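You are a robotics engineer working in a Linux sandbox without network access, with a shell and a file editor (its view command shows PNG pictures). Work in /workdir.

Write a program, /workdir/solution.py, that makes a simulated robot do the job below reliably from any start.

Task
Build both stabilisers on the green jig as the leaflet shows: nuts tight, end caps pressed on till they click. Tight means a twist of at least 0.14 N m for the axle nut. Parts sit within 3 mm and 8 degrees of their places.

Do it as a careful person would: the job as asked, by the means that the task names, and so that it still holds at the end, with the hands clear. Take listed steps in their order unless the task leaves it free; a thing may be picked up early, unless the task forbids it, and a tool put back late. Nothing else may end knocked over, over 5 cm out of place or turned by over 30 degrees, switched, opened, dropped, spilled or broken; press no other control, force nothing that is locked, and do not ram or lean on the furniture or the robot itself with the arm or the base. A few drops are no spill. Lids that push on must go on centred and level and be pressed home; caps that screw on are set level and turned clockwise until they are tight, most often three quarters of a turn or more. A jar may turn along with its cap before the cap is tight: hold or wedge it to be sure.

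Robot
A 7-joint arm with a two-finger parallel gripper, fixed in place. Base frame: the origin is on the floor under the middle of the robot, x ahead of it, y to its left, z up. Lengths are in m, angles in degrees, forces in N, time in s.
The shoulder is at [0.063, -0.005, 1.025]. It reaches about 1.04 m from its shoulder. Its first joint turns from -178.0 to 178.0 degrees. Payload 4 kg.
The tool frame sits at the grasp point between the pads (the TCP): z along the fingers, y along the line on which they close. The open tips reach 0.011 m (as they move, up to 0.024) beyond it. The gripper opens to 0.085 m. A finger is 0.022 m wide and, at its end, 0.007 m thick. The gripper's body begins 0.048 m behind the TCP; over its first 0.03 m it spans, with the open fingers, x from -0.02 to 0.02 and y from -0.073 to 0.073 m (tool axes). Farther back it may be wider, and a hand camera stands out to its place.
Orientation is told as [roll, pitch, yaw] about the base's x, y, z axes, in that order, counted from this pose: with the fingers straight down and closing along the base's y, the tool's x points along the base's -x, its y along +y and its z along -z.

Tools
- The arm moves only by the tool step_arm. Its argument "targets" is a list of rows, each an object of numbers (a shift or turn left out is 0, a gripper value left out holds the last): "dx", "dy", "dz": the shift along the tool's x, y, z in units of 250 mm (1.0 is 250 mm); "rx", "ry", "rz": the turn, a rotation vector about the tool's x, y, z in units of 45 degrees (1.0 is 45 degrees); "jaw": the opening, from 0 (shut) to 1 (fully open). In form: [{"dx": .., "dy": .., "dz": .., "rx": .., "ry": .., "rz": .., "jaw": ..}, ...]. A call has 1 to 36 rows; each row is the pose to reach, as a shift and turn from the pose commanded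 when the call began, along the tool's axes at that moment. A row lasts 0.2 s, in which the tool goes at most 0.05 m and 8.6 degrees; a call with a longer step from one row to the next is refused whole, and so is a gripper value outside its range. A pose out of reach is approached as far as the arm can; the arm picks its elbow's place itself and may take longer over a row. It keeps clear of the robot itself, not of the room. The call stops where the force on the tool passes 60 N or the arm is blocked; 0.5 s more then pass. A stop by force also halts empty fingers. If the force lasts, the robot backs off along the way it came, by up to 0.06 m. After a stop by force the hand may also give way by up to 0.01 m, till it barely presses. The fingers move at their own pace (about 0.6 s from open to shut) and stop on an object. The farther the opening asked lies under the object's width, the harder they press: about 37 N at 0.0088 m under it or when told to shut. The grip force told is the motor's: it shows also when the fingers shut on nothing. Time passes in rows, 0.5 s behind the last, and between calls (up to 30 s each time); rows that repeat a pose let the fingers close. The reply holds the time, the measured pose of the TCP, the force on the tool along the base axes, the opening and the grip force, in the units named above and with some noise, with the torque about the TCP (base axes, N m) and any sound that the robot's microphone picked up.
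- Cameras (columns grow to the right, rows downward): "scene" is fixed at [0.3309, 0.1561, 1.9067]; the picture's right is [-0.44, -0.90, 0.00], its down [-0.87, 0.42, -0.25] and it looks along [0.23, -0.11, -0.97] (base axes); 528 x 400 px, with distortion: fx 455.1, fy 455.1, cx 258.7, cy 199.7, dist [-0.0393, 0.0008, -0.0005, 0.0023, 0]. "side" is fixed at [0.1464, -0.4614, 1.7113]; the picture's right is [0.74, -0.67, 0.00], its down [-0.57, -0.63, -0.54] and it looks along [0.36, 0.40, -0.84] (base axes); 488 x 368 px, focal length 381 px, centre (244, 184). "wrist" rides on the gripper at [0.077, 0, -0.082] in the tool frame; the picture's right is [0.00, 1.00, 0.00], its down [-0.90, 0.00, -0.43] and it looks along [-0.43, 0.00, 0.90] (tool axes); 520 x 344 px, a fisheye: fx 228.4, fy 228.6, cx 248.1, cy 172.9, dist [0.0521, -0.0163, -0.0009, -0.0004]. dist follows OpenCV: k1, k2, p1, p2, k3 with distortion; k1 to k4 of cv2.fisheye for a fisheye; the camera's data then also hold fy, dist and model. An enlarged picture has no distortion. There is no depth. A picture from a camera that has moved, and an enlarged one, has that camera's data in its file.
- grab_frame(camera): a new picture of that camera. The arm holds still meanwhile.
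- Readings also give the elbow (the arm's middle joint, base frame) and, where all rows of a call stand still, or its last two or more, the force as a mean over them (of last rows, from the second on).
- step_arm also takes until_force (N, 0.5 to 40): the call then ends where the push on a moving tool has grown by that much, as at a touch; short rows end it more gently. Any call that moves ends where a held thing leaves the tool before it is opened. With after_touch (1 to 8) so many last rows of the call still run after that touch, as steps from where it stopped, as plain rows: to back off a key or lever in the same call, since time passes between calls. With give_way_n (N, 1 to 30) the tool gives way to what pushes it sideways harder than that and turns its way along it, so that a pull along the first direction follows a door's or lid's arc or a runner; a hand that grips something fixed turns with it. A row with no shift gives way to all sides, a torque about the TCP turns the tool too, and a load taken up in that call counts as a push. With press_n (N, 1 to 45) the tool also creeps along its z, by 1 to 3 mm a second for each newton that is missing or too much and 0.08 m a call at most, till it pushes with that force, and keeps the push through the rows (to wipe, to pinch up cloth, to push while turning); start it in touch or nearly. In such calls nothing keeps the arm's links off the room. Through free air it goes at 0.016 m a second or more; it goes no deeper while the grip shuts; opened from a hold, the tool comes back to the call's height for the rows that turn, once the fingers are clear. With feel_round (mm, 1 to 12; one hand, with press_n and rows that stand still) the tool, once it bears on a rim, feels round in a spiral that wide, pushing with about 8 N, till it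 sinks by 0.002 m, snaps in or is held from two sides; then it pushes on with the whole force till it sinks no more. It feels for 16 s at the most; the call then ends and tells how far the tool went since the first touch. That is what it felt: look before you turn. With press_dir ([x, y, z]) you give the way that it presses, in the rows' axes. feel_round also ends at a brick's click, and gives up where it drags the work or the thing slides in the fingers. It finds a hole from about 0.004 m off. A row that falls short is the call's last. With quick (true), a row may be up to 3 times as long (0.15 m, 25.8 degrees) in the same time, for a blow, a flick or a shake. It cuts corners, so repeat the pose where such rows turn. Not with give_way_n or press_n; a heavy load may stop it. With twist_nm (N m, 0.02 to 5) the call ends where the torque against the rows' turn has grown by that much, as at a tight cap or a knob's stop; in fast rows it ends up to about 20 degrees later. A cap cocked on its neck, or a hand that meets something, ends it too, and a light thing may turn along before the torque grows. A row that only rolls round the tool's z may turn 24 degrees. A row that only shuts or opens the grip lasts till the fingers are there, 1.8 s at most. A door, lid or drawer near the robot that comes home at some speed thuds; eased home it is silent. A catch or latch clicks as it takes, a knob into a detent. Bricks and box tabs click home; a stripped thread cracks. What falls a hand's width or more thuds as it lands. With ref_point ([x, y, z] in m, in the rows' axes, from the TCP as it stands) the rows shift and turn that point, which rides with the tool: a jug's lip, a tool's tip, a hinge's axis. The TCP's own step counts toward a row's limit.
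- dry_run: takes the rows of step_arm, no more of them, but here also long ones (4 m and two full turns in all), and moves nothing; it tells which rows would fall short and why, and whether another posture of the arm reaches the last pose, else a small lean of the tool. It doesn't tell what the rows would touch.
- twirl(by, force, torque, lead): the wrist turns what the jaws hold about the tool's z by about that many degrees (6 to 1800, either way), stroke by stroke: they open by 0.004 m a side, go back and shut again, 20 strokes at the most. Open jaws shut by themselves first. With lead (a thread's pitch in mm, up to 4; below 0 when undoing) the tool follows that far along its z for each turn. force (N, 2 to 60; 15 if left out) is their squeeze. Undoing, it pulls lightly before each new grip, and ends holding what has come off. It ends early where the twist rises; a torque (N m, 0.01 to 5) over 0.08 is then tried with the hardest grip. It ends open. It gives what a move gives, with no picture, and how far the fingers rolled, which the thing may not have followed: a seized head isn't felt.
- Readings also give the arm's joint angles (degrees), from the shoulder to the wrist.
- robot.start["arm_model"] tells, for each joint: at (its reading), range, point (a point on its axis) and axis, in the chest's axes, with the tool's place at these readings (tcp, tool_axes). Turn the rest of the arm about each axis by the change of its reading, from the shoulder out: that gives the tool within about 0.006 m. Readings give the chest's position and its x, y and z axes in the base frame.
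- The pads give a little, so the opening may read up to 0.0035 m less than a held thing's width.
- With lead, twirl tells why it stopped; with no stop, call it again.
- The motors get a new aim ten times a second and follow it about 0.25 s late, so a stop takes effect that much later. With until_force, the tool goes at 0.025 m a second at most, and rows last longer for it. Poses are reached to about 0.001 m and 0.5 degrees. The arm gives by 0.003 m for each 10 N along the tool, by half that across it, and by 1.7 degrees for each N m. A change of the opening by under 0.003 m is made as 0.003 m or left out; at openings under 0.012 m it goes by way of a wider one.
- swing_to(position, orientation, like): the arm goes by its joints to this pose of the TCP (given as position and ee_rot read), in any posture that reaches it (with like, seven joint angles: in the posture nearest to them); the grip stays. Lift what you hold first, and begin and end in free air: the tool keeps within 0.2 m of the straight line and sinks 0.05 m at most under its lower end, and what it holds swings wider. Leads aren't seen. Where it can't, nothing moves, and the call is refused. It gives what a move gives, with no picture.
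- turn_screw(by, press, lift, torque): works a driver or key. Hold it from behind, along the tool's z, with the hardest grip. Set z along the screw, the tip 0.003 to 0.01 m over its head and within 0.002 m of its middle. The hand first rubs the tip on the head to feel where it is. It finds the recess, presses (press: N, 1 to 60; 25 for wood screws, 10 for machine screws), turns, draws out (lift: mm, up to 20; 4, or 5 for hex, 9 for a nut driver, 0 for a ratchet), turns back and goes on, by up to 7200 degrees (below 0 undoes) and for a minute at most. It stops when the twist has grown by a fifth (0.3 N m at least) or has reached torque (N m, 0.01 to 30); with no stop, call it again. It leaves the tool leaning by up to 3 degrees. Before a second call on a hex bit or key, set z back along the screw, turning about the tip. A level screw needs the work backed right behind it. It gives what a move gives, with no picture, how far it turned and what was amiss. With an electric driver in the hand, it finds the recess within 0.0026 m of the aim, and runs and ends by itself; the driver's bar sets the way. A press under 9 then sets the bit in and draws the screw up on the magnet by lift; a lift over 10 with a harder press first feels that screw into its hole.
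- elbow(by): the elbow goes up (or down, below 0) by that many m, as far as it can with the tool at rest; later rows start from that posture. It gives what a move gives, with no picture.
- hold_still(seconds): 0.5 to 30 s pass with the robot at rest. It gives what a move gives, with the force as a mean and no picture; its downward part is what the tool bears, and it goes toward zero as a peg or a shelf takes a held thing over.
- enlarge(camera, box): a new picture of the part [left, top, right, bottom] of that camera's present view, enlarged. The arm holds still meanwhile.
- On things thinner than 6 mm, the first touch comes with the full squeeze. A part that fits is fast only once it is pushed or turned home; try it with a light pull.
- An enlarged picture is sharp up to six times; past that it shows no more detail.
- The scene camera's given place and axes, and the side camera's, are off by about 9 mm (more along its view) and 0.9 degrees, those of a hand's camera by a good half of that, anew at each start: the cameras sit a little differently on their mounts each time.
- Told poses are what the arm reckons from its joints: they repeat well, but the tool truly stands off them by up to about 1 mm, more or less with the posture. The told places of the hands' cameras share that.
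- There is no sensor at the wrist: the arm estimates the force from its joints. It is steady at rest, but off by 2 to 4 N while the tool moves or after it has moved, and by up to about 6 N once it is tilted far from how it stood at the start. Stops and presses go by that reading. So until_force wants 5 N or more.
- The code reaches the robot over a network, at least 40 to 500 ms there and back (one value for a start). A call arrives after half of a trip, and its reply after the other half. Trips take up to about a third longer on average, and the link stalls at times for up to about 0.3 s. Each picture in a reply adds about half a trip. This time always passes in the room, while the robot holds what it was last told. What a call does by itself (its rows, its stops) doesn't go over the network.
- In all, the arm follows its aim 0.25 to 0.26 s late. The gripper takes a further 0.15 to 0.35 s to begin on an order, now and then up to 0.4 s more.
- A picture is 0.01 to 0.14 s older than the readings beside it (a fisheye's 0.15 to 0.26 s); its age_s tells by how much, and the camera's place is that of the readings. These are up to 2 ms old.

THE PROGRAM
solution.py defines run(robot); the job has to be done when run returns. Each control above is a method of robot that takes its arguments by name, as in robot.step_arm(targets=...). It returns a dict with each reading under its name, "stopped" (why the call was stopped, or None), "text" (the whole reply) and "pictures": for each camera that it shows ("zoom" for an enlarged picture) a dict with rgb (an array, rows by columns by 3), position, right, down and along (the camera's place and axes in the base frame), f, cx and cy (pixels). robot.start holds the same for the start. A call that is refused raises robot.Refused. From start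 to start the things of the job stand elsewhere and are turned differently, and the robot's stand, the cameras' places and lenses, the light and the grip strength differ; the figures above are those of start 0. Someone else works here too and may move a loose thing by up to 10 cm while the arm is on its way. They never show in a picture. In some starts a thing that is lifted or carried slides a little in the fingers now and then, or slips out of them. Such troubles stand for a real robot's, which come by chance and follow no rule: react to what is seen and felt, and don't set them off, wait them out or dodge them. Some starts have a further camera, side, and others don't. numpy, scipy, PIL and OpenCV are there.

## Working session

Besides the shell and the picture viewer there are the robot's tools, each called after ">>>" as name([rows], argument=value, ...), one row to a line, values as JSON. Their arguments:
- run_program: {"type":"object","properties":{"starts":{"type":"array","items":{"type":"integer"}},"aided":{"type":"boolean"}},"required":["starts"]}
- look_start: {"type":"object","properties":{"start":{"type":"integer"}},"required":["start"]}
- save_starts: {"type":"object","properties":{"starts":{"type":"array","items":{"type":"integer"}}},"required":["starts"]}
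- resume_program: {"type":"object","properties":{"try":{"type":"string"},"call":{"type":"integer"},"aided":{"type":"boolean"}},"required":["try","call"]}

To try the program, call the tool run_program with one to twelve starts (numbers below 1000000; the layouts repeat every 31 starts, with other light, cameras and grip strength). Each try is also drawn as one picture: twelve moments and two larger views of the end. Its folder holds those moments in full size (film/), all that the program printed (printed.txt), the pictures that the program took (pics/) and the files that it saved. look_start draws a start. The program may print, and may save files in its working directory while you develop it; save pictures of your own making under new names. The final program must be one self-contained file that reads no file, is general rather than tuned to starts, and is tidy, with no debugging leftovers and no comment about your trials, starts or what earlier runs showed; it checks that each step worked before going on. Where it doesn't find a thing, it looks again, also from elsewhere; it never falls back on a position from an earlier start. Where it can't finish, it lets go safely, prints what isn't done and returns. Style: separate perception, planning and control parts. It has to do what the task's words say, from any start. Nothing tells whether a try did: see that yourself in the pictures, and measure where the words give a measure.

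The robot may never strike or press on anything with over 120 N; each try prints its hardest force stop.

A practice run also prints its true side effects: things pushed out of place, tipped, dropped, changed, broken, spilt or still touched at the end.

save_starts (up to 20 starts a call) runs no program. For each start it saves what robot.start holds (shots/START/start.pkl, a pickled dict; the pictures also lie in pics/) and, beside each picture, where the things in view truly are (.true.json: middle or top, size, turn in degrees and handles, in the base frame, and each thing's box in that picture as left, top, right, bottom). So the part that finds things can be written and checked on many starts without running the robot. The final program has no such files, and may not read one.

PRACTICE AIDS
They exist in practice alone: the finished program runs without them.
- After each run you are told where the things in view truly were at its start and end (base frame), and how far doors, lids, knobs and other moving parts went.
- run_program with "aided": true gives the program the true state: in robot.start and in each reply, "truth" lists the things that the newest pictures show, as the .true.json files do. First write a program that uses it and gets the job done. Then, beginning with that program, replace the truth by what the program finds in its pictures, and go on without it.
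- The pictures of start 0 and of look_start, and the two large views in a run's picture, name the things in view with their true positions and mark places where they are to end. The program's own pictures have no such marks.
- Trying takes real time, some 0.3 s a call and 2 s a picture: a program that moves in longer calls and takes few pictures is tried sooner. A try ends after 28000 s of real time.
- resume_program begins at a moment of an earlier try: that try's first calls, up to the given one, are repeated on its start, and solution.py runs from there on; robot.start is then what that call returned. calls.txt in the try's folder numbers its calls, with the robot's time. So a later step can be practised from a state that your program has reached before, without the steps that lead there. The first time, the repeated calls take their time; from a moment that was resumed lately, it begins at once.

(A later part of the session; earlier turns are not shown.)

```bash
cd /workdir && ls && wc -l src/* && cat build.sh && diff -r src tmp/src_before_tumble | head -400
```

```text
__pycache__
build.sh
exp
pics
runs
shots
solution.py
src
start0
tmp
tools
   19 src/00_head.py
  224 src/10_geometry.py
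  162 src/20_models.py
  224 src/30_fit.py
   56 src/40_scene.py
   31 src/42_calibrate.py
  288 src/44_find.py
  372 src/50_plan.py
  155 src/60_arm.py
  141 src/65_cell.py
  343 src/70_job.py
 2015 total
#!/bin/sh
cd /workdir; cat src/*.py "$@" > solution.py; python -m py_compile solution.py
diff -r src/20_models.py tmp/src_before_tumble/20_models.py
26,34d25
< @dataclass
< class Slab:
<     """What it takes to handle a large, flat part that has toppled."""
<     middle: tuple  # between its two faces
<     normal: tuple
<     thickness: float
<     ups: list  # its directions that can point up when it lies at rest, the right one first
< 
< 
46d36
<     slab: Slab = None
61,72d50
<     def flipped(self, pose):
<         """The pose of the part turned end for end where it lies."""
<         pivot = shift(*(self.slab or self.shape).middle)
<         return pose @ pivot @ turn("x", 180) @ inverse(pivot)
< 
<     def settled(self, pose, ground):
<         """The pose that the part falls into when it is let go over level ground of this height."""
<         up, middle = pose[2, :3], self.shape.middle
<         up = max(self.slab.ups if self.slab else [UP, unit(up * (1, 1, 0))], key=up.dot)
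<         pose = frame(swing(pose[:3, :3] @ up, UP) @ pose[:3, :3], placed(pose, middle)) @ shift(*-middle)
<         return raised(pose, ground - placed(pose, self.shape.hull)[:, 2].min())
< 
104,105c82
< WHEEL = Kind("wheel", _wheel(), STEEL + ("black",), 32.0, ((0, 24), (0, 37)), (-40, 10),
<              slab=Slab((0, 0, 12.3), (0, 0, 1), 24.6, [UP]))
---
> WHEEL = Kind("wheel", _wheel(), STEEL + ("black",), 32.0, ((0, 24), (0, 37)), (-40, 10))
108,110c85
< BRACKET = Kind("bracket", _bracket(), ("black", "steel"), 30.0, ((58, 28.5), (72, 42)), (-30, -10), period=360,
<                slab=Slab((0, 61.7, 32.1), (0, -0.7, 0.714), 3.9,
<                          [(0, -0.456, 0.89), (1, 0, 0), (-1, 0, 0), (0, 0.488, -0.873)]))
---
> BRACKET = Kind("bracket", _bracket(), ("black", "steel"), 30.0, ((58, 28.5), (72, 42)), (-30, -10), period=360)
diff -r src/44_find.py tmp/src_before_tumble/44_find.py
64,65c64
<         turns = (spread([0], [0]) + spread([10], range(0, 360, 60)) if upright else
<                  spread([22, 38, 55, 72, 90, 108, 164], range(0, 360, 10)))
---
>         turns = spread([0], [0]) + spread([10], range(0, 360, 60)) if upright else spread([22, 164], range(0, 360, 30))
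132c131
<         """For each way of resting, the poses at the seed that cover the most of the part's colours."""
---
>         """The resting poses at the seed that cover the most of the part's colours."""
147,149c146
<         poses = poses[np.argsort(-cover)]
<         rests = np.unique(poses[:, 2, :3].round(2), axis=0, return_inverse=True)[1].ravel()
<         return np.vstack([poses[rests == rest][:10] for rest in np.unique(rests)])
---
>         return poses[np.argsort(-cover)[:12 if upright else 60]]
218c215
<     flips = [part.pose] + [kind.flipped(part.pose)] * (kind in (CAP, BRACKET))
---
>     flips = turned(part.pose, "y", (0, 180) if kind is CAP else (0,))
diff -r src/50_plan.py tmp/src_before_tumble/50_plan.py
202c202
<     def _effort(self, tool, greatest_skew=14):
---
>     def _effort(self, tool):
205c205
<         if tilt > 66 or skew > greatest_skew:
---
>         if tilt > 66 or skew > 14:
226c226,232
<         for lean in range(-45, kind.leans[1] + 1, 5) if kind is WHEEL else range(-180, 180, 5):
---
>         if kind is BRACKET:
>             yaws = [90]
>         elif kind is NUT and upright:
>             yaws = range(30, 360, 60)
>         else:
>             yaws = heading(pose[2, :2]) + np.arange(0, 360, 15 if upright else 10)
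>         for lean in range(-45, kind.leans[1] + 1, 5) if kind in (WHEEL, BRACKET) else range(-180, 180, 5):
229,234d234
<             if kind is BRACKET:  # the hand has to come about square to its length
<                 yaws = [90 * side for side in (1, -1) if -45 <= wrapped(side * lean, 180) <= -10]
<             elif kind is NUT and upright:
<                 yaws = range(30, 360, 60)
<             else:
<                 yaws = heading(pose[2, :2]) + np.arange(0, 360, 15 if upright else 10)
253,263d252
<     def _face_grips(self, part):
<         """The ways to take a flat part that stands on edge by its faces."""
<         slab, radius = part.kind.slab, part.kind.shape.high[0]
<         normal = part.pose[:3, :3] @ slab.normal
<         places = [(abs(across) / 2 + 12 - bite, (across, bite - radius)) for across in (0, -12, 12) for bite in range(6, 13)]
<         for side, lean in itertools.product((1, -1), range(-30, 31, 5)):
<             level = leaning(heading(side * normal) + 90, 0)
<             axes = swing(level[:3, 1], side * normal) @ level[:3, :3]
<             attitude = frame(axes, placed(part.pose, slab.middle)) @ turn("y", lean)
<             yield self._effort(attitude, 45), (part.pose, attitude, (slab.thickness,) * 2, places)
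< 
292c281
<             grips += self._side_grips(kind, kind.flipped(part.pose))
---
>             grips += self._side_grips(kind, part.pose @ shift(z=kind.height) @ turn("x", 180))
296,297d284
<         if grasp is None and kind.slab:
<             grasp = cheapest(self._face_grips(part), settle)[1]
318,324d304
<     def _is_handy(self, part):
<         """Whether the part can be taken for fitting or, if it lies on its side, for standing it up."""
<         grasp = self.grasp(part)
<         if grasp is None or tilt_of(part.pose) < 60:
<             return grasp and grasp.allows_fitting()
<         return part.kind.slab or grasp.is_across and self._stagings(part.kind, round(grasp.lean)) <= 1
< 
343,344c323,327
<             part = Part(kind, kind.settled(pose, placed(pose, kind.shape.hull)[:, 2].min()))
<             if self._is_handy(part):
---
>             lying = tilt_of(pose) > 60
>             axis = unit(pose[:3, 2] * (1, 1, 0)) if lying else UP
>             part = Part(kind, frame(swing(pose[:3, 2], axis) @ pose[:3, :3], placed(pose, middle)) @ shift(*-middle))
>             again = self.grasp(part)
>             if again and again.is_across and self._stagings(kind, round(again.lean)) <= lying:
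350,366d332
<     def _attitudes(self, grasp):
<         """The tool's attitudes for leaving a part upright, if the hand can lean that far, or else on its side."""
<         steadiness, surplus = grasp.kind.steadiness, self._surplus(grasp.lean)
<         if grasp.is_across and abs(surplus) <= steadiness:
<             for tip in (surplus, np.clip(grasp.lean, -steadiness, steadiness)):
<                 yield inverse(grasp.part) @ turn("y", tip)
<         yield min((leaning(0, lean) for lean in np.arange(*self.LEANS, 3)),
<                   key=lambda tool: abs(tilt_of(tool @ grasp.part) - 90) + 20 * tool[2, 2])
< 
<     @staticmethod
<     def _slab_attitudes(grasp):
<         """The tool's attitudes that tip a flat part so far that it falls into one of its rests."""
<         for up in grasp.kind.slab.ups:
<             whole = motion_values(frame(swing((grasp.tool @ grasp.part)[:3, :3] @ up, UP), 0))
<             tools = [small_motion(unit(whole) * (norm(whole) - short)) @ grasp.tool for short in range(37)]
<             yield from [tool for tool in tools if angle_between(tool[:3, 2], -UP) < 58][:1]
< 
368,370c334,343
<         """The tool's pose for leaving the part on a free spot, as near to upright as can be, and
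<         the part as it will then lie; or None."""
<         attitudes = self._slab_attitudes(grasp) if grasp.kind.slab else self._attitudes(grasp)
---
>         """The tool's pose for leaving the part on a free spot, upright if the hand can lean that
>         far and else on its side, and the part as it will then lie; or None."""
>         kind, upright = grasp.kind, inverse(grasp.part)
>         attitudes = []
>         if grasp.is_across and abs(self._surplus(grasp.lean)) <= kind.steadiness:
>             attitudes += [upright @ turn("y", tip) for tip in
>                           (self._surplus(grasp.lean), np.clip(grasp.lean, -kind.steadiness, kind.steadiness))]
>         if kind not in (WHEEL, BRACKET):
>             attitudes.append(min((leaning(0, lean) for lean in np.arange(*self.LEANS, 3)),
>                                  key=lambda tool: abs(tilt_of(tool @ grasp.part) - 90) + 20 * tool[2, 2]))
372d344
< 
diff -r src/70_job.py tmp/src_before_tumble/70_job.py
98,99c98
<     def let_go(self, opening, retreat=0):
<         """Open the jaws, draw the fingers back by retreat and lift them clear."""
---
>     def let_go(self, opening):
102,103c101
<         clear = self.arm.aim @ shift(z=-retreat)
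<         self.arm.follow([clear, raised(clear, 60)], step=15)
---
>         self.arm.rise(60, step=15)
117c115
<         self.let_go(self.held.width + 14, retreat=25)
---
>         self.let_go(self.held.width + 14)
```

```bash
cd /workdir && cat src/00_head.py src/10_geometry.py src/20_models.py
```

```text
"""Builds the two stabilisers on the green jig, in the order of the leaflet.

Lengths are in mm and angles in degrees; poses are 4 x 4 matrices. The file has five
parts: geometry and part models, perception, planning, control, and the job itself.
"""
import contextlib
import functools
import itertools
import operator
from collections import Counter
from dataclasses import dataclass

import cv2
import numpy as np
from scipy import ndimage
from scipy.optimize import least_squares
from scipy.spatial.distance import cdist
from scipy.spatial.transform import Rotation


# ======================================================================================
# Geometry
# ======================================================================================

UP = np.array([0.0, 0.0, 1.0])
LEVEL = np.eye(3)[:2]
inverse = np.linalg.inv
norm = np.linalg.norm
first = operator.itemgetter(0)


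def frame(axes, place):
    pose = np.eye(4)
    pose[:3, :3], pose[:3, 3] = axes, place
    return pose


def shift(x=0.0, y=0.0, z=0.0):
    return frame(np.eye(3), (x, y, z))


def turn(axis, degrees):
    i, j = {"x": (1, 2), "y": (2, 0), "z": (0, 1)}[axis]
    c, s = np.cos(np.radians(degrees)), np.sin(np.radians(degrees))
    pose = np.eye(4)
    pose[i, i], pose[i, j], pose[j, i], pose[j, j] = c, -s, s, c
    return pose


def small_motion(values):
    """The pose for a shift (three values) and a rotation vector (three values)."""
    return frame(Rotation.from_rotvec(values[3:], degrees=True).as_matrix(), values[:3])


def motion_values(pose):
    return np.r_[pose[:3, 3], Rotation.from_matrix(pose[:3, :3]).as_rotvec(degrees=True)]


def placed(pose, points):
    return np.asarray(points, float) @ pose[:3, :3].T + pose[:3, 3]


def unit(vectors):
    return vectors / np.maximum(norm(vectors, axis=-1, keepdims=True), 1e-9)


def heading(vector):
    return np.degrees(np.arctan2(vector[1], vector[0]))


def wrapped(angle, period=360.0):
    return (angle + period / 2) % period - period / 2


def angle_between(a, b):
    return np.degrees(np.arccos(np.clip(unit(a) @ unit(b), -1, 1)))


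def tilt_of(pose):
    return angle_between(pose[:3, 2], UP)


def swing(a, b):
    """The shortest rotation that takes direction a to direction b."""
    return Rotation.from_rotvec(unit(np.cross(a, b)) * angle_between(a, b), degrees=True).as_matrix()


def levelled(pose):
    return frame(swing(pose[:3, 2], UP) @ pose[:3, :3], pose[:3, 3])


def raised(pose, height):
    return shift(z=height) @ pose


def along(a, b, step):
    """Evenly spaced points between a and b."""
    a, b = np.asarray(a, float), np.asarray(b, float)
    count = max(1, int(round(norm(b - a) / step)))
    return a + (b - a) * ((np.arange(count) + 0.5) / count)[:, None]


class Round:
    """A body of revolution about z with a convex section: (radius, height) pairs from below."""

    def __init__(self, *profile, bore=0.0, at=np.eye(4)):
        self.at, self.back = at, inverse(at)
        self.starts = np.array([(bore, profile[0][1]), *profile, (bore, profile[-1][1])], float)
        self.ends = np.roll(self.starts, -1, 0)
        if not bore:
            self.starts, self.ends = self.starts[:-1], self.ends[:-1]
        self.normals = unit(self.ends - self.starts) @ [[0, -1], [1, 0]]
        self.offsets = (self.normals * self.ends).sum(1)

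    def distance(self, points, overshoot=0.0):
        local = placed(self.back, points)
        radius, height = np.hypot(local[..., 0], local[..., 1]), local[..., 2]
        return np.max([radius * n[0] + height * n[1] - offset - overshoot * abs(n[1])
                       for n, offset in zip(self.normals, self.offsets)], axis=0)

    def _ring(self, radius, height, step):
        angles = np.linspace(0, 2 * np.pi, 4 * int(np.pi * radius / step / 2 + 1), endpoint=False)
        outward = np.c_[np.cos(angles), np.sin(angles), np.zeros(len(angles))]
        return radius * outward + height * UP, outward

    def edges(self, eye, step):
        """Points and tangents of the creases, and of the outline as seen from the eye."""
        eye = placed(self.back, eye)
        points, tangents = [], []
        for corner, below, above in zip(self.ends, self.normals, np.roll(self.normals, -1, 0)):
            ring, outward = self._ring(*corner, step)
            facing = [((eye - ring) * (n[0] * outward + n[1] * UP)).sum(1) > 0 for n in (below, above)]
            drawn = ((facing[0] != facing[1]) | (below @ above < 0.85)) & (corner[0] > 0)
            points.append(ring[drawn])
            tangents.append(np.cross(UP, outward[drawn]))
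        for a, b, n, offset in zip(self.starts, self.ends, self.normals, self.offsets):
            cosine = (offset - n[1] * eye[2]) / (n[0] * np.hypot(*eye[:2]) + 1e-9)
            for side in (-1, 1) if abs(cosine) < 1 else ():
                angle = np.arctan2(eye[1], eye[0]) + side * np.arccos(cosine)
                plane = np.array([[np.cos(angle), np.sin(angle), 0], UP])
                points.append(along(a, b, step) @ plane)
                tangents.append(np.tile(unit(b - a) @ plane, (len(points[-1]), 1)))
        return placed(self.at, np.vstack(points)), np.vstack(tangents) @ self.at[:3, :3].T

    def skin(self, step):
        """Points and normals spread over the surface."""
        points, normals = [], []
        for a, b, n in zip(self.starts, self.ends, self.normals):
            for radius, height in along(a, b, step):
                ring, outward = self._ring(radius, height, step)
                points.append(ring)
                normals.append(n[0] * outward + n[1] * UP)
        return placed(self.at, np.vstack(points)), np.vstack(normals) @ self.at[:3, :3].T


class Prism:
    """A convex polygon (corners anticlockwise) drawn out along z from low to high."""

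    def __init__(self, corners, low, high, at=np.eye(4)):
        corners = np.array(corners, float)
        self.foot, self.top = (placed(at, np.c_[corners, np.full(len(corners), z)]) for z in (low, high))
        axis = at[:3, 2]
        walls = unit(np.cross(np.roll(self.foot, -1, 0) - self.foot, axis))
        self.normals = np.vstack([walls, -axis, axis])
        self.offsets = (self.normals * np.vstack([self.foot, self.foot[0], self.top[0]])).sum(1)
        self.is_end = np.r_[np.zeros(len(walls)), 1, 1]

    def distance(self, points, overshoot=0.0):
        return (self.normals @ points.T - (self.offsets + overshoot * self.is_end)[:, None]).max(0)

    def edges(self, eye, step):
        lines = [*zip(self.foot, np.roll(self.foot, -1, 0)), *zip(self.top, np.roll(self.top, -1, 0)),
                 *zip(self.foot, self.top)]
        points = [along(a, b, step) for a, b in lines]
        tangents = [np.tile(unit(b - a), (len(p), 1)) for (a, b), p in zip(lines, points)]
        return np.vstack(points), np.vstack(tangents)

    def skin(self, step):
        following = np.roll(np.arange(len(self.foot)), -1)
        faces = [np.array([self.foot[i], self.foot[j], self.top[j], self.top[i]]) for i, j in enumerate(following)]
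        points, normals = [], []
        for face, normal in zip([*faces, self.foot, self.top], self.normals):
            side = unit(face[1] - face[0])
            axes = np.array([side, np.cross(normal, side)])
            flat = (face - face[0]) @ axes.T
            spans = [along([low], [high], step)[:, 0] for low, high in zip(flat.min(0), flat.max(0))]
            grid = face[0] + np.array(list(itertools.product(*spans))) @ axes
            points.append(grid[self.distance(grid) < 0.01])
            normals.append(np.tile(normal, (len(points[-1]), 1)))
        return np.vstack(points), np.vstack(normals)


def tube(radius, low, high, x=0.0, y=0.0, bore=0.0):
    return Round((radius, low), (radius, high), bore=bore, at=shift(x, y))


def box(xs, ys, zs, at=np.eye(4)):
    (x0, x1), (y0, y1) = sorted(xs), sorted(ys)
    return Prism([(x0, y0), (x1, y0), (x1, y1), (x0, y1)], *sorted(zs), at=at)


def hexagon(across_flats, low, high):
    """A hexagonal prism with two flats facing along x."""
    angles = np.radians(np.arange(30, 390, 60))
    return Prism(across_flats / np.sqrt(3) * np.c_[np.cos(angles), np.sin(angles)], low, high)


class Shape:
    """Solids joined together, less some holes."""

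    def __init__(self, solids, holes=(), step=1.0, spacing=1.8):
        self.solids, self.holes, self.step, self.spacing = list(solids), list(holes), step, spacing
        points, normals = map(np.vstack, zip(*(solid.skin(spacing) for solid in self.solids)))
        outside = (self.distance(points + 0.2 * normals) > 0.1) & (self.distance(points) < 0.05)
        self.points, self.normals = points[outside], normals[outside]
        rims = np.vstack([solid.edges(1e4 * UP, spacing)[0] for solid in self.solids])
        self.hull = np.vstack([self.points, rims])
        self.low, self.high = self.hull.min(0), self.hull.max(0)
        self.middle = (self.low + self.high) / 2
        self.radius = norm(self.hull - self.middle, axis=1).max()

    def distance(self, points):
        """Signed distance from the surface; beside corners it errs on the near side."""
        distance = np.min([solid.distance(points) for solid in self.solids], axis=0)
        for hole in self.holes:
            distance = np.maximum(distance, -hole.distance(points, overshoot=0.5))
        return distance

    def hides(self, points, eye):
        """Which of the points this shape hides from the eye."""
        rays = unit(eye - points) + 1e-12
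        crossings = (np.array([self.low - 0.1, self.high + 0.1])[..., None] - points.T) / rays.T
        enter, leave = np.maximum(crossings.min(0).max(0), 0), crossings.max(0).min(0)
        lengths = enter[:, None] + np.r_[0.4, 1:12:1.2, 12:2 * self.radius:min(2 * self.step, 3.5)]
        ray, sample = np.nonzero(lengths < leave[:, None])
        inside = self.distance(points[ray] + lengths[ray, sample, None] * rays[ray]) < -0.04
        return np.bincount(ray[inside], minlength=len(points)) > 0

    def visible_edges(self, eye, step):
        points, tangents = map(np.vstack, zip(*(body.edges(eye, step) for body in self.solids + self.holes)))
        seen = (np.abs(self.distance(points)) < 0.05) & ~self.hides(points, eye)
        return points[seen], tangents[seen]



# ======================================================================================
# Models of the parts, the jig, the kit boards and the hand
# ======================================================================================

SIDEWAYS = frame([[0, 0, 1], [1, 0, 0], [0, 1, 0]], (0, 0, 0))  # draws a (y, z) section out along x
POINTING_DOWN = turn("y", 180)
FULL_OPENING = 85.0

PLATE_HEIGHT = 22.0
SOCKET_HEIGHT = 7.5
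SOCKETS = [(-72.0, -48.0), (72.0, -48.0)]
STATION_NAMES = ["left", "right"]
POST_OFFSET = 130.0
POST_HEIGHT = 121.0
PIN_TOP = 134.0
BOARD_HEIGHT = 12.0
TIP_HEIGHT = 89.0  # of a bolt in its socket
BRACKET_RISE = 60.3
THREAD_LEAD = 1.5
SNUG_TORQUES = (0.2, 0.18, 0.16)  # N m; the lesser ones are for a grip that slips on the nut
FINAL_TORQUE = 0.4  # N m; the wrist's estimate is rough, so this lies well above what counts as tight


@dataclass
class Slab:
    """What it takes to handle a large, flat part that has toppled."""
    middle: tuple  # between its two faces
    normal: tuple
    thickness: float
    ups: list  # its directions that can point up when it lies at rest, the right one first


@dataclass(eq=False)
class Kind:
    """A kind of part. Its frame has z along the bolt, from the face that goes down."""
    name: str
    shape: Shape
    colours: tuple
    width: float  # between the pads
    grip: tuple  # the ends (y, z) of the line that the pads should cover
    leans: tuple  # the least and the greatest lean of the hand with which it can be fitted
    period: int = 0  # the turn about z after which it looks the same; 0 if it is round
    reversible: bool = False
    slab: Slab = None

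    @property
    def height(self):
        return self.shape.high[2]

    @property
    def is_small(self):
        return self.shape.radius < 30

    @property
    def steadiness(self):
        """The tilt from which it safely rocks back to standing."""
        return 0.45 * heading((self.height / 2, self.shape.high[0]))

    def flipped(self, pose):
        """The pose of the part turned end for end where it lies."""
        pivot = shift(*(self.slab or self.shape).middle)
        return pose @ pivot @ turn("x", 180) @ inverse(pivot)

    def settled(self, pose, ground):
        """The pose that the part falls into when it is let go over level ground of this height."""
        up, middle = pose[2, :3], self.shape.middle
        up = max(self.slab.ups if self.slab else [UP, unit(up * (1, 1, 0))], key=up.dot)
        pose = frame(swing(pose[:3, :3] @ up, UP) @ pose[:3, :3], placed(pose, middle)) @ shift(*-middle)
        return raised(pose, ground - placed(pose, self.shape.hull)[:, 2].min())


def _wheel():
    rim = tube(44.9, 0, 24.6, bore=40.8)
    tyre = Round((52.9, 0), (57.5, 6.3), (57.5, 18.3), (52.9, 24.6), bore=44.9)
    return Shape([tube(16, 0, 37, bore=7.5), rim, tyre], step=1.5)


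def _bracket():
    start, foot, knee, end, rise, thickness, mitre = -16.1, 31.7, 93.3, 149.5, BRACKET_RISE, 3.9, 1.6
    under = [(start, 0), (foot, 0), (knee, rise), (end, rise)]
    over = [(y - mitre * (y in (foot, knee)), z + thickness) for y, z in under]
    lengths = [Prism([under[i], under[i + 1], over[i + 1], over[i]], -15, 15, SIDEWAYS) for i in range(3)]
    return Shape(lengths, [tube(5.6, 0, thickness), tube(5.9, rise, rise + thickness, y=POST_OFFSET)], step=1.5)


def _bolt():
    return Shape([hexagon(17, 0, 6.1), tube(11.5, 6.1, 8.1), Round((4.9, 8.1), (4.9, 86.7), (4, 88))])


def _cap():
    body = Round((9, 0), (9, 11.7), (7.7, 15.2), (7.1, 15.9), (4.2, 17.5), (1, 17.9))
    return Shape([body], [tube(5.3, 0, 14.4)], step=0.7)


def _ring(radius, bore, height):
    return Shape([tube(radius, 0, height, bore=bore)], step=0.7)


STEEL = ("steel", "white")
BOLT = Kind("bolt", _bolt(), STEEL, 9.8, ((0, 33), (0, 61)), (0, 0), period=60)
BUSH = Kind("bush", _ring(6.95, 5.3, 38), ("brass",), 13.9, ((0, 18), (0, 38)), (-35, 10), reversible=True)
WHEEL = Kind("wheel", _wheel(), STEEL + ("black",), 32.0, ((0, 24), (0, 37)), (-40, 10),
             slab=Slab((0, 0, 12.3), (0, 0, 1), 24.6, [UP]))
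WASHER = Kind("washer", _ring(12, 5.4, 2.5), STEEL, 24.0, ((0, -3), (0, 5.5)), (-30, 10), reversible=True)
SPACER = Kind("spacer", _ring(9.5, 5.4, 12), ("blue",), 19.0, ((0, 2), (0, 12)), (-35, 10), reversible=True)
BRACKET = Kind("bracket", _bracket(), ("black", "steel"), 30.0, ((58, 28.5), (72, 42)), (-30, -10), period=360,
               slab=Slab((0, 61.7, 32.1), (0, -0.7, 0.714), 3.9,
                         [(0, -0.456, 0.89), (1, 0, 0), (-1, 0, 0), (0, 0.488, -0.873)]))
NUT = Kind("nut", Shape([hexagon(17.05, 0, 10)], [tube(5.25, 0, 10)], step=0.7), STEEL, 17.0,
           ((0, 2), (0, 10)), (-30, 10), period=60, reversible=True)
CAP = Kind("cap", _cap(), ("red",), 18.0, ((0, 3), (0, 12)), (-20, 10))

# The leaflet's steps, each with the height of the part's seat above the jig's plate.
STEPS = [(BOLT, TIP_HEIGHT - BOLT.height), (BUSH, 9.1), (WHEEL, 9.1), (WASHER, 47.1), (SPACER, 49.6),
         (BRACKET, 61.6), (WASHER, 65.6), (NUT, 68.1), (CAP, 80.0)]

# The jig's frame lies in the middle of the plate's top, with y from the sockets to the posts.
SOCKET = Shape([tube(17, 0, SOCKET_HEIGHT)], [hexagon(17.75, 0, SOCKET_HEIGHT)])
JIG = Shape([box((-140, 140), (-100, 100), (-PLATE_HEIGHT, 0)),
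             *(tube(17, 0, SOCKET_HEIGHT, x, y) for x, y in SOCKETS),
             *(tube(11, 0, POST_HEIGHT, x, y + POST_OFFSET) for x, y in SOCKETS),
             *(tube(4.5, POST_HEIGHT, PIN_TOP, x, y + POST_OFFSET) for x, y in SOCKETS)], step=5)
BOLT_HEAD = Shape([hexagon(17, 0, 6.1), tube(11.6, 6.1, 8.1)])
BOLT_TIP = Shape([Round((4.9, -8), (4.9, -1.3), (4, 0))], step=0.4)


@functools.cache
def board_shape(side):
    """A kit board with its rests and pegs. The left one (side -1) mirrors the right one."""
    def block(x, y, half_x, half_y, height):
        return box((side * x - half_x, side * x + half_x), (y - half_y, y + half_y), (0, height))

    return Shape([box((-165, 165), (-80, 80), (-BOARD_HEIGHT, 0)), tube(14.3, 0, 6, side * 10, 45, bore=10.5),
                  tube(4, 0, 14, side * 12), *(tube(3.5, 0, 6, side * x, -50) for x in (-90, -40, 12)),
                  block(-40, 0, 2.8, 15, 9), block(-40, 50, 2.8, 15, 9),
                  block(-135, -45, 10, 12, 12), block(-135, 58, 10, 6, 72)], step=2.5)


def tip_reach(opening):
    """How far the finger tips stand beyond the TCP; they swing on 57 mm links."""
    return np.sqrt(57.15 ** 2 - (opening / 2 - 4.9) ** 2) - 32.8


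@functools.cache
def finger_shape(narrow, wide):
    """The room, in the tool's frame, that the fingers sweep between two openings."""
    tip, inner, outer = tip_reach(narrow), narrow / 2, wide / 2
    return Shape([solid for side in (-1, 1) for solid in (
        box((-11, 11), (side * inner, side * (outer + 7)), (tip - 38, tip)),
        box((-13.5, 13.5), (side * (inner + 7), side * (outer + 14.5)), (tip - 48, tip - 6.5)))], step=2, spacing=3)


@functools.cache
def hand_shape(opening):
    """The hand behind the fingers: knuckles, body and camera."""
    knuckle, back = opening / 2 + 30, tip_reach(opening) - 48
    section = [(-75, -90), (75, -90), (75, -60), (knuckle, back), (-knuckle, back), (-75, -60)]
    gap = box((-30, 30), (-opening / 2 - 12, opening / 2 + 12), (-48, 0))
    return Shape([Prism(section, -20, 20, SIDEWAYS), tube(45, -320, -72), box((-62, 112), (-22, 22), (-175, -72))],
                 [gap], step=4, spacing=8)
```

```bash
cd /workdir && cat src/30_fit.py src/40_scene.py src/42_calibrate.py
```

```text
# ======================================================================================
# Perception: fitting models to pictures
# ======================================================================================

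class View:
    """An undistorted picture with the pose of its camera (x right, y down, z ahead)."""

    def __init__(self, rgb, pose, focal, centre, tool=None, screens=()):
        self.rgb, self.pose, self.focal, self.centre = rgb, pose, focal, np.array(centre, float)
        self.tool = tool
        self.screens = list(screens)  # (shape, pose) of things that block the sight
        self.smooth = cv2.GaussianBlur(rgb.astype(np.float32), (0, 0), 0.9)
        self._fields = {}

    @property
    def eye(self):
        return self.pose[:3, 3]

    def project(self, points):
        local = (np.asarray(points, float) - self.eye) @ self.pose[:3, :3]
        return self.centre + self.focal * local[..., :2] / np.maximum(local[..., 2:], 1.0)

    def drawn(self, pose, points, tangents):
        """Pixels and normals of the edge points of a shape that has this pose."""
        pixels = self.project(placed(pose, points))
        ahead = unit(self.project(placed(pose, points + 0.1 * tangents)) - pixels)
        return pixels, ahead @ [[0, -1], [1, 0]]

    def rays(self, pixels):
        flat = (np.asarray(pixels, float) - self.centre) / self.focal
        return np.concatenate([flat, np.ones_like(flat[..., :1])], axis=-1) @ self.pose[:3, :3].T

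    def on_plane(self, pixels, point, normal=UP):
        """Where the pixels' rays meet the plane through the point."""
        rays = self.rays(pixels)
        return self.eye + rays * (((point - self.eye) @ normal) / (rays @ normal))[..., None]

    def shows(self, pixels, margin=3):
        return np.all((pixels >= margin) & (pixels <= np.array(self.rgb.shape[1::-1]) - 1 - margin), axis=-1)

    def pixel_size(self, point):
        return max((point - self.eye) @ self.pose[:3, 2], 1.0) / self.focal

    def blocked(self, points):
        hidden = np.zeros(len(points), bool)
        for shape, pose in self.screens:
            back = inverse(pose)
            hidden |= shape.hides(placed(back, points), placed(back, self.eye))
        return hidden

    def colours(self, pixels):
        pixels = pixels.astype(np.float32)
        return cv2.remap(self.smooth, pixels[..., 0], pixels[..., 1], cv2.INTER_LINEAR,
                         borderMode=cv2.BORDER_REPLICATE)

    def masks(self):
        """The pixels of each colour, judged mostly by the ratios of their channels."""
        red, green, blue = np.moveaxis(np.log(self.smooth + 8), -1, 0)
        redness, blueness, brightness = red - green, blue - green, self.smooth.mean(-1)
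        grey = (np.abs(redness + 0.03) < 0.14) & (np.abs(blueness - 0.03) < 0.17)
        brass = (redness > 0.29) & (blueness < np.minimum(-0.3, -0.5 * redness))
        bore = (brightness < 36) & (redness > 0.04) & (blueness < 0)
        return {"steel": grey & (brightness >= 60), "white": grey & (brightness >= 145),
                "wood": (np.abs(redness - 0.2) < 0.13) & (np.abs(blueness + 0.35) < 0.22),
                "black": (np.abs(blueness - 0.1) < 0.25) & (brightness < np.where(np.abs(redness) < 0.17, 60, 42)),
                "green": (redness < -0.15) & (blueness < -0.1),
                "blue": (blueness > 0.22) & (redness < 0.1) & (brightness > 25),
                "red": (redness > 0.4) & (blueness > -0.25 * redness) & (brightness > 25),
                "brass": brass | bore}

    def brush(self, size, point):
        """A square of pixels that is this wide at the point."""
        return np.ones((int(size / self.pixel_size(point)) | 1,) * 2, np.uint8)

    def silhouette(self, shape, pose):
        pixels = self.project(placed(pose, shape.hull))
        mask = np.zeros(self.rgb.shape[:2], np.uint8)
        mask[tuple(np.round(pixels[self.shows(pixels, 0)]).astype(int).T[::-1])] = 1
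        if not mask.any():
            return mask
        return cv2.morphologyEx(mask, cv2.MORPH_CLOSE, self.brush(2 * shape.spacing, placed(pose, shape.middle)))

    def edge_field(self, scale):
        """Edge directions of the picture shrunk by scale, as the cosine and sine of twice the
        normal's angle, each times a weight that nears one on every clear edge."""
        if scale not in self._fields:
            small = cv2.resize(self.rgb.astype(np.float32), None, fx=1 / scale, fy=1 / scale,
                               interpolation=cv2.INTER_AREA)
            small = cv2.GaussianBlur(small, (0, 0), 0.7)
            gx, gy = (cv2.Sobel(small, cv2.CV_32F, *order, scale=1 / 8) for order in ((1, 0), (0, 1)))
            xx, yy, xy = (gx * gx).sum(2), (gy * gy).sum(2), (gx * gy).sum(2)
            floor = 30 + 0.15 * cv2.dilate(xx + yy, np.ones((3, 3)))
            self._fields[scale] = np.dstack([xx - yy, 2 * xy]) / (xx + yy + floor)[..., None]
        return self._fields[scale]


def doubled(normals):
    """Unit normals in the form that the edge field has."""
    return np.c_[normals[:, 0] ** 2 - normals[:, 1] ** 2, 2 * normals.prod(1)].astype(np.float32)


class Outline:
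    """The edges of a shape that a view should show."""

    def __init__(self, view, shape, pose, screened=True, step=None):
        step = step or shape.step
        points, tangents = shape.visible_edges(placed(inverse(pose), view.eye), step)
        world = placed(pose, points)
        pixels = view.project(world)
        spread = pixels * view.pixel_size(placed(pose, shape.middle)) / step
        weights = 1 / np.maximum(1 - cdist(spread, spread) / 1.3, 0).sum(1)  # edges that coincide count once
        seen = view.shows(pixels) & ~view.blocked(world) if screened else slice(None)
        self.view, self.total = view, weights.sum()
        self.points, self.tangents, self.weights = points[seen], tangents[seen], weights[seen]

    def drawn(self, pose):
        return self.view.drawn(pose, self.points, self.tangents)

    def measure(self, pose, reach):
        """Look up to reach pixels to each side of every edge point for an edge of the picture.
        Gives the pixels found, the normals, how far off they lie and how clear they are."""
        pixels, normals = self.drawn(pose)
        steps = np.arange(-reach - 2, reach + 3)
        line = pixels[:, None] + steps[:, None] * normals[:, None]
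        sideways = (normals @ [[0, -1], [1, 0]])[:, None]
        left, right = self.view.colours(line - sideways), self.view.colours(line + sideways)
        middle = (left + right + self.view.colours(line)) / 3
        across = norm(middle[:, 2:] - middle[:, :-2], axis=-1) / 2
        lengthwise = norm(right - left, axis=-1)[:, 2:-2] / 2
        before, peak, after = across[:, :-2], across[:, 1:-1], across[:, 2:]
        clarity = np.clip((peak ** 2 - 6 * lengthwise ** 2) / (peak ** 2 + 9), 0, 1)
        clarity *= (peak >= before) & (peak >= after)
        merit = clarity * np.sqrt(peak) * np.exp(-(steps[2:-2] / reach) ** 2)
        best = np.arange(len(pixels)), merit.argmax(1)
        bend = np.minimum(before[best] - 2 * peak[best] + after[best], -1e-6)
        offsets = best[1] - reach + np.clip((before[best] - after[best]) / (2 * bend), -0.5, 0.5)
        return pixels + offsets[:, None] * normals, normals, offsets, clarity[best]


def support(outlines, pose):
    """The share of the outlines that the pictures bear out, with all directions counting alike."""
    borne, expected = np.zeros((2, 2)), 1e-3 * np.eye(2)
    for outline in (outline for outline in outlines if len(outline.points)):
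        _, normals, offsets, clarity = outline.measure(pose, 3)
        borne += normals.T * outline.weights * clarity * np.exp(-(offsets / 1.8) ** 4) @ normals
        expected += normals.T * outline.weights @ normals * max(1, 0.35 * outline.total / outline.weights.sum())
    return np.sqrt(max(np.linalg.det(borne), 0) / np.linalg.det(expected))


def slide(views, shape, pose, reach, grain, plane=LEVEL):
    """Slide the shape by up to reach, along the plane's two directions, to where its outline best
    matches the pictures at a coarseness of grain. Gives the match (at most one) and that pose."""
    steps = np.arange(-np.ceil(reach / grain), np.ceil(reach / grain) + 1) * grain
    offsets = np.stack(np.meshgrid(steps, steps), axis=-1).reshape(-1, 2) @ plane
    match, expected = np.zeros(len(offsets)), 1.0
    for view in views:
        outline = Outline(view, shape, pose, screened=False, step=max(shape.step, 1.5 * grain, shape.radius / 30))
        size = view.pixel_size(placed(pose, shape.middle))
        pixels, normals = outline.drawn(pose)
        expected += max(outline.weights[view.shows(pixels)].sum(), 0.5 * outline.total / len(views))
        near = view.shows(pixels, -reach / size)
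        if not near.any():
            continue
        scale = max(1, int(round(grain / size)))
        local = ((placed(pose, outline.points[near]) - view.eye) @ view.pose[:3, :3]).astype(np.float32)
        moves = (offsets @ view.pose[:3, :3]).astype(np.float32)
        x, y, z = (np.add.outer(moves[:, axis], local[:, axis]) for axis in range(3))
        zoom = np.float32(view.focal / scale) / np.maximum(z, 1)
        left, top = ((view.centre + 0.5) / scale - 0.5).astype(np.float32)
        field = cv2.remap(view.edge_field(scale), left + x * zoom, top + y * zoom, cv2.INTER_LINEAR)
        match += field.reshape(len(offsets), -1) @ (doubled(normals) * outline.weights[:, None])[near].astype(np.float32).ravel()
    return match.max() / expected, shift(*offsets[match.argmax()]) @ pose


def refine(views, shape, pose, slack, axes=np.eye(3), reach=1.2):
    """Fit the shape's pose to the edges in the views, from up to reach away. Slack tells how
    freely it may shift along and turn about the axes. Gives the share of its edges that the
    pictures bear out, and the pose."""
    pivot = frame(axes, placed(pose, shape.middle))
    rest, slack = inverse(pivot) @ pose, np.maximum(slack, 1e-4)
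    size = np.mean([view.pixel_size(pivot[:3, 3]) for view in views])

    def posed(values):
        return pivot @ small_motion(values) @ rest

    values, outlines = np.zeros(6), []
    for count, share in enumerate((1, 1, 0.7, 0.5, 0.35, 0.25, 0, 0)):
        pixels = max(2, int(round(share * reach / size)))
        if count % 3 == 0:
            outlines = [Outline(view, shape, posed(values)) for view in views]
            outlines = [outline for outline in outlines if len(outline.points) >= 8]
            if not outlines:
                return 0.0, pose
        current, nudged = posed(values), [posed(values + 0.01 * axis) for axis in np.eye(6)]
        rows, errors = [np.diag(1 / slack)], [-values / slack]
        for outline in outlines:
            _, normals, offsets, clarity = outline.measure(current, pixels)
            drawn = outline.view.project(np.array([placed(p, outline.points) for p in (current, *nudged)]))
            weights = np.sqrt(clarity * outline.weights) / (1 + (offsets / (0.6 * pixels)) ** 2) / (0.5 * pixels)
            rows.append(((drawn[1:] - drawn[0]) * normals).sum(-1).T / 0.01 * weights[:, None])
            errors.append(offsets * weights)
        values = values + np.linalg.lstsq(np.vstack(rows), np.concatenate(errors), rcond=None)[0]
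    return support(outlines, posed(values)), posed(values)


def turned_to_head(views, pose, turns=range(-30, 30)):
    """The bolt's pose, turned to match the corners of its head that show beneath the flange."""
    def evidence(candidate):
        total, count = 0.0, 5
        for view in views:
            eye = placed(inverse(candidate), view.eye)
            points, tangents = BOLT_HEAD.solids[0].edges(eye, 0.25)
            seen = ~BOLT_HEAD.hides(points, eye)
            pixels, normals = view.drawn(candidate, points[seen], tangents[seen])
            for step in (-1, 0, 1):
                at = (pixels + step * normals).T[::-1]
                field = [ndimage.map_coordinates(view.edge_field(1)[..., k], at, order=1) for k in (0, 1)]
                total += (np.transpose(field) * doubled(normals)).sum()
            count += len(pixels)
        return total / np.sqrt(count)

    return max((pose @ turn("z", angle) for angle in turns), key=evidence)


@dataclass(eq=False)
class Part:
    kind: Kind
    pose: np.ndarray
    score: float = 1.0

    @property
    def middle(self):
        return placed(self.pose, self.kind.shape.middle)

    def coincides_with(self, other):
        return other.kind is self.kind and norm(other.middle - self.middle) < 0.8 * self.kind.width


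@dataclass
class Station:
    """One of the jig's two places."""
    name: str
    socket: np.ndarray
    tip: np.ndarray  # the top of its bolt
    served: bool = False  # whether the next part has been brought, so that it may be on already

    def seat(self, height):
        return raised(self.tip, height - TIP_HEIGHT)


class Scene:
    """What is known of the bench and the things on it."""

    def __init__(self):
        self.jig = None
        self.stations = []
        self.boards = []  # (shape, pose)
        self.spots = []  # where a part might be set down
        self.clutter = []  # where things lie that have no model
        self.loose = []
        self.fitted = []

    @property
    def bench(self):
        return self.jig[2, 3] - PLATE_HEIGHT

    def missing(self):
        """How many parts of each kind are not accounted for."""
        return Counter(kind for kind, _ in STEPS * len(SOCKETS)) - Counter(part.kind for part in self.loose + self.fitted)

    def ground(self):
        """The height map without any parts."""
        return self.terrain(*self.loose, *self.fitted)

    def terrain(self, *without):
        parts = [(part.kind.shape, part.pose) for part in self.loose + self.fitted if part not in without]
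        bodies = [(JIG, self.jig)] + self.boards + parts
        return Terrain(self.jig, np.vstack([placed(pose, shape.hull) for shape, pose in bodies]))


def calibrate(sightings):
    """From sightings (view, socket number, socket pose) taken from several sides, find how the
    camera is off its given place. Gives that correction, both sockets and the misfit."""
    marks = tube(17, 0, SOCKET_HEIGHT).edges(1e4 * UP, 15)[0]
    seen = [(view.pose, number, placed(inverse(view.pose) @ pose, marks)) for view, number, pose in sightings]

    def sockets(values):
        places = values[6:].reshape(2, 3)
        return [shift(*place) @ turn("z", heading(places[1] - places[0])) for place in places]

    def misfit(values):
        correction, poses = small_motion(values[:6]), sockets(values)
        errors = []
        for camera, number, points in seen:
            error = placed(inverse(camera @ correction) @ poses[number], marks) - points
            depth = (error * unit(points)).sum(1, keepdims=True) * unit(points)
            errors.append(error - 0.9 * depth)
        return np.ravel(errors)

    guesses = [np.mean([pose[:3, 3] for _, n, pose in sightings if n == number], axis=0) for number in (0, 1)]
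    result = least_squares(misfit, np.r_[np.zeros(6), np.ravel(guesses)], loss="soft_l1", f_scale=0.3)
    return small_motion(result.x[:6]), sockets(result.x), np.sqrt(np.mean(result.fun ** 2))


def white_balance(sightings):
    """Gains for the three channels that turn the sockets' tops a middle grey."""
    marks = tube(13.5, SOCKET_HEIGHT - 0.1, SOCKET_HEIGHT).edges(1e4 * UP, 3)[0]
    greys = [view.colours(view.project(placed(pose, marks))[None])[0] for view, _, pose in sightings]
    return 115 / np.median(np.vstack(greys), axis=0)
```

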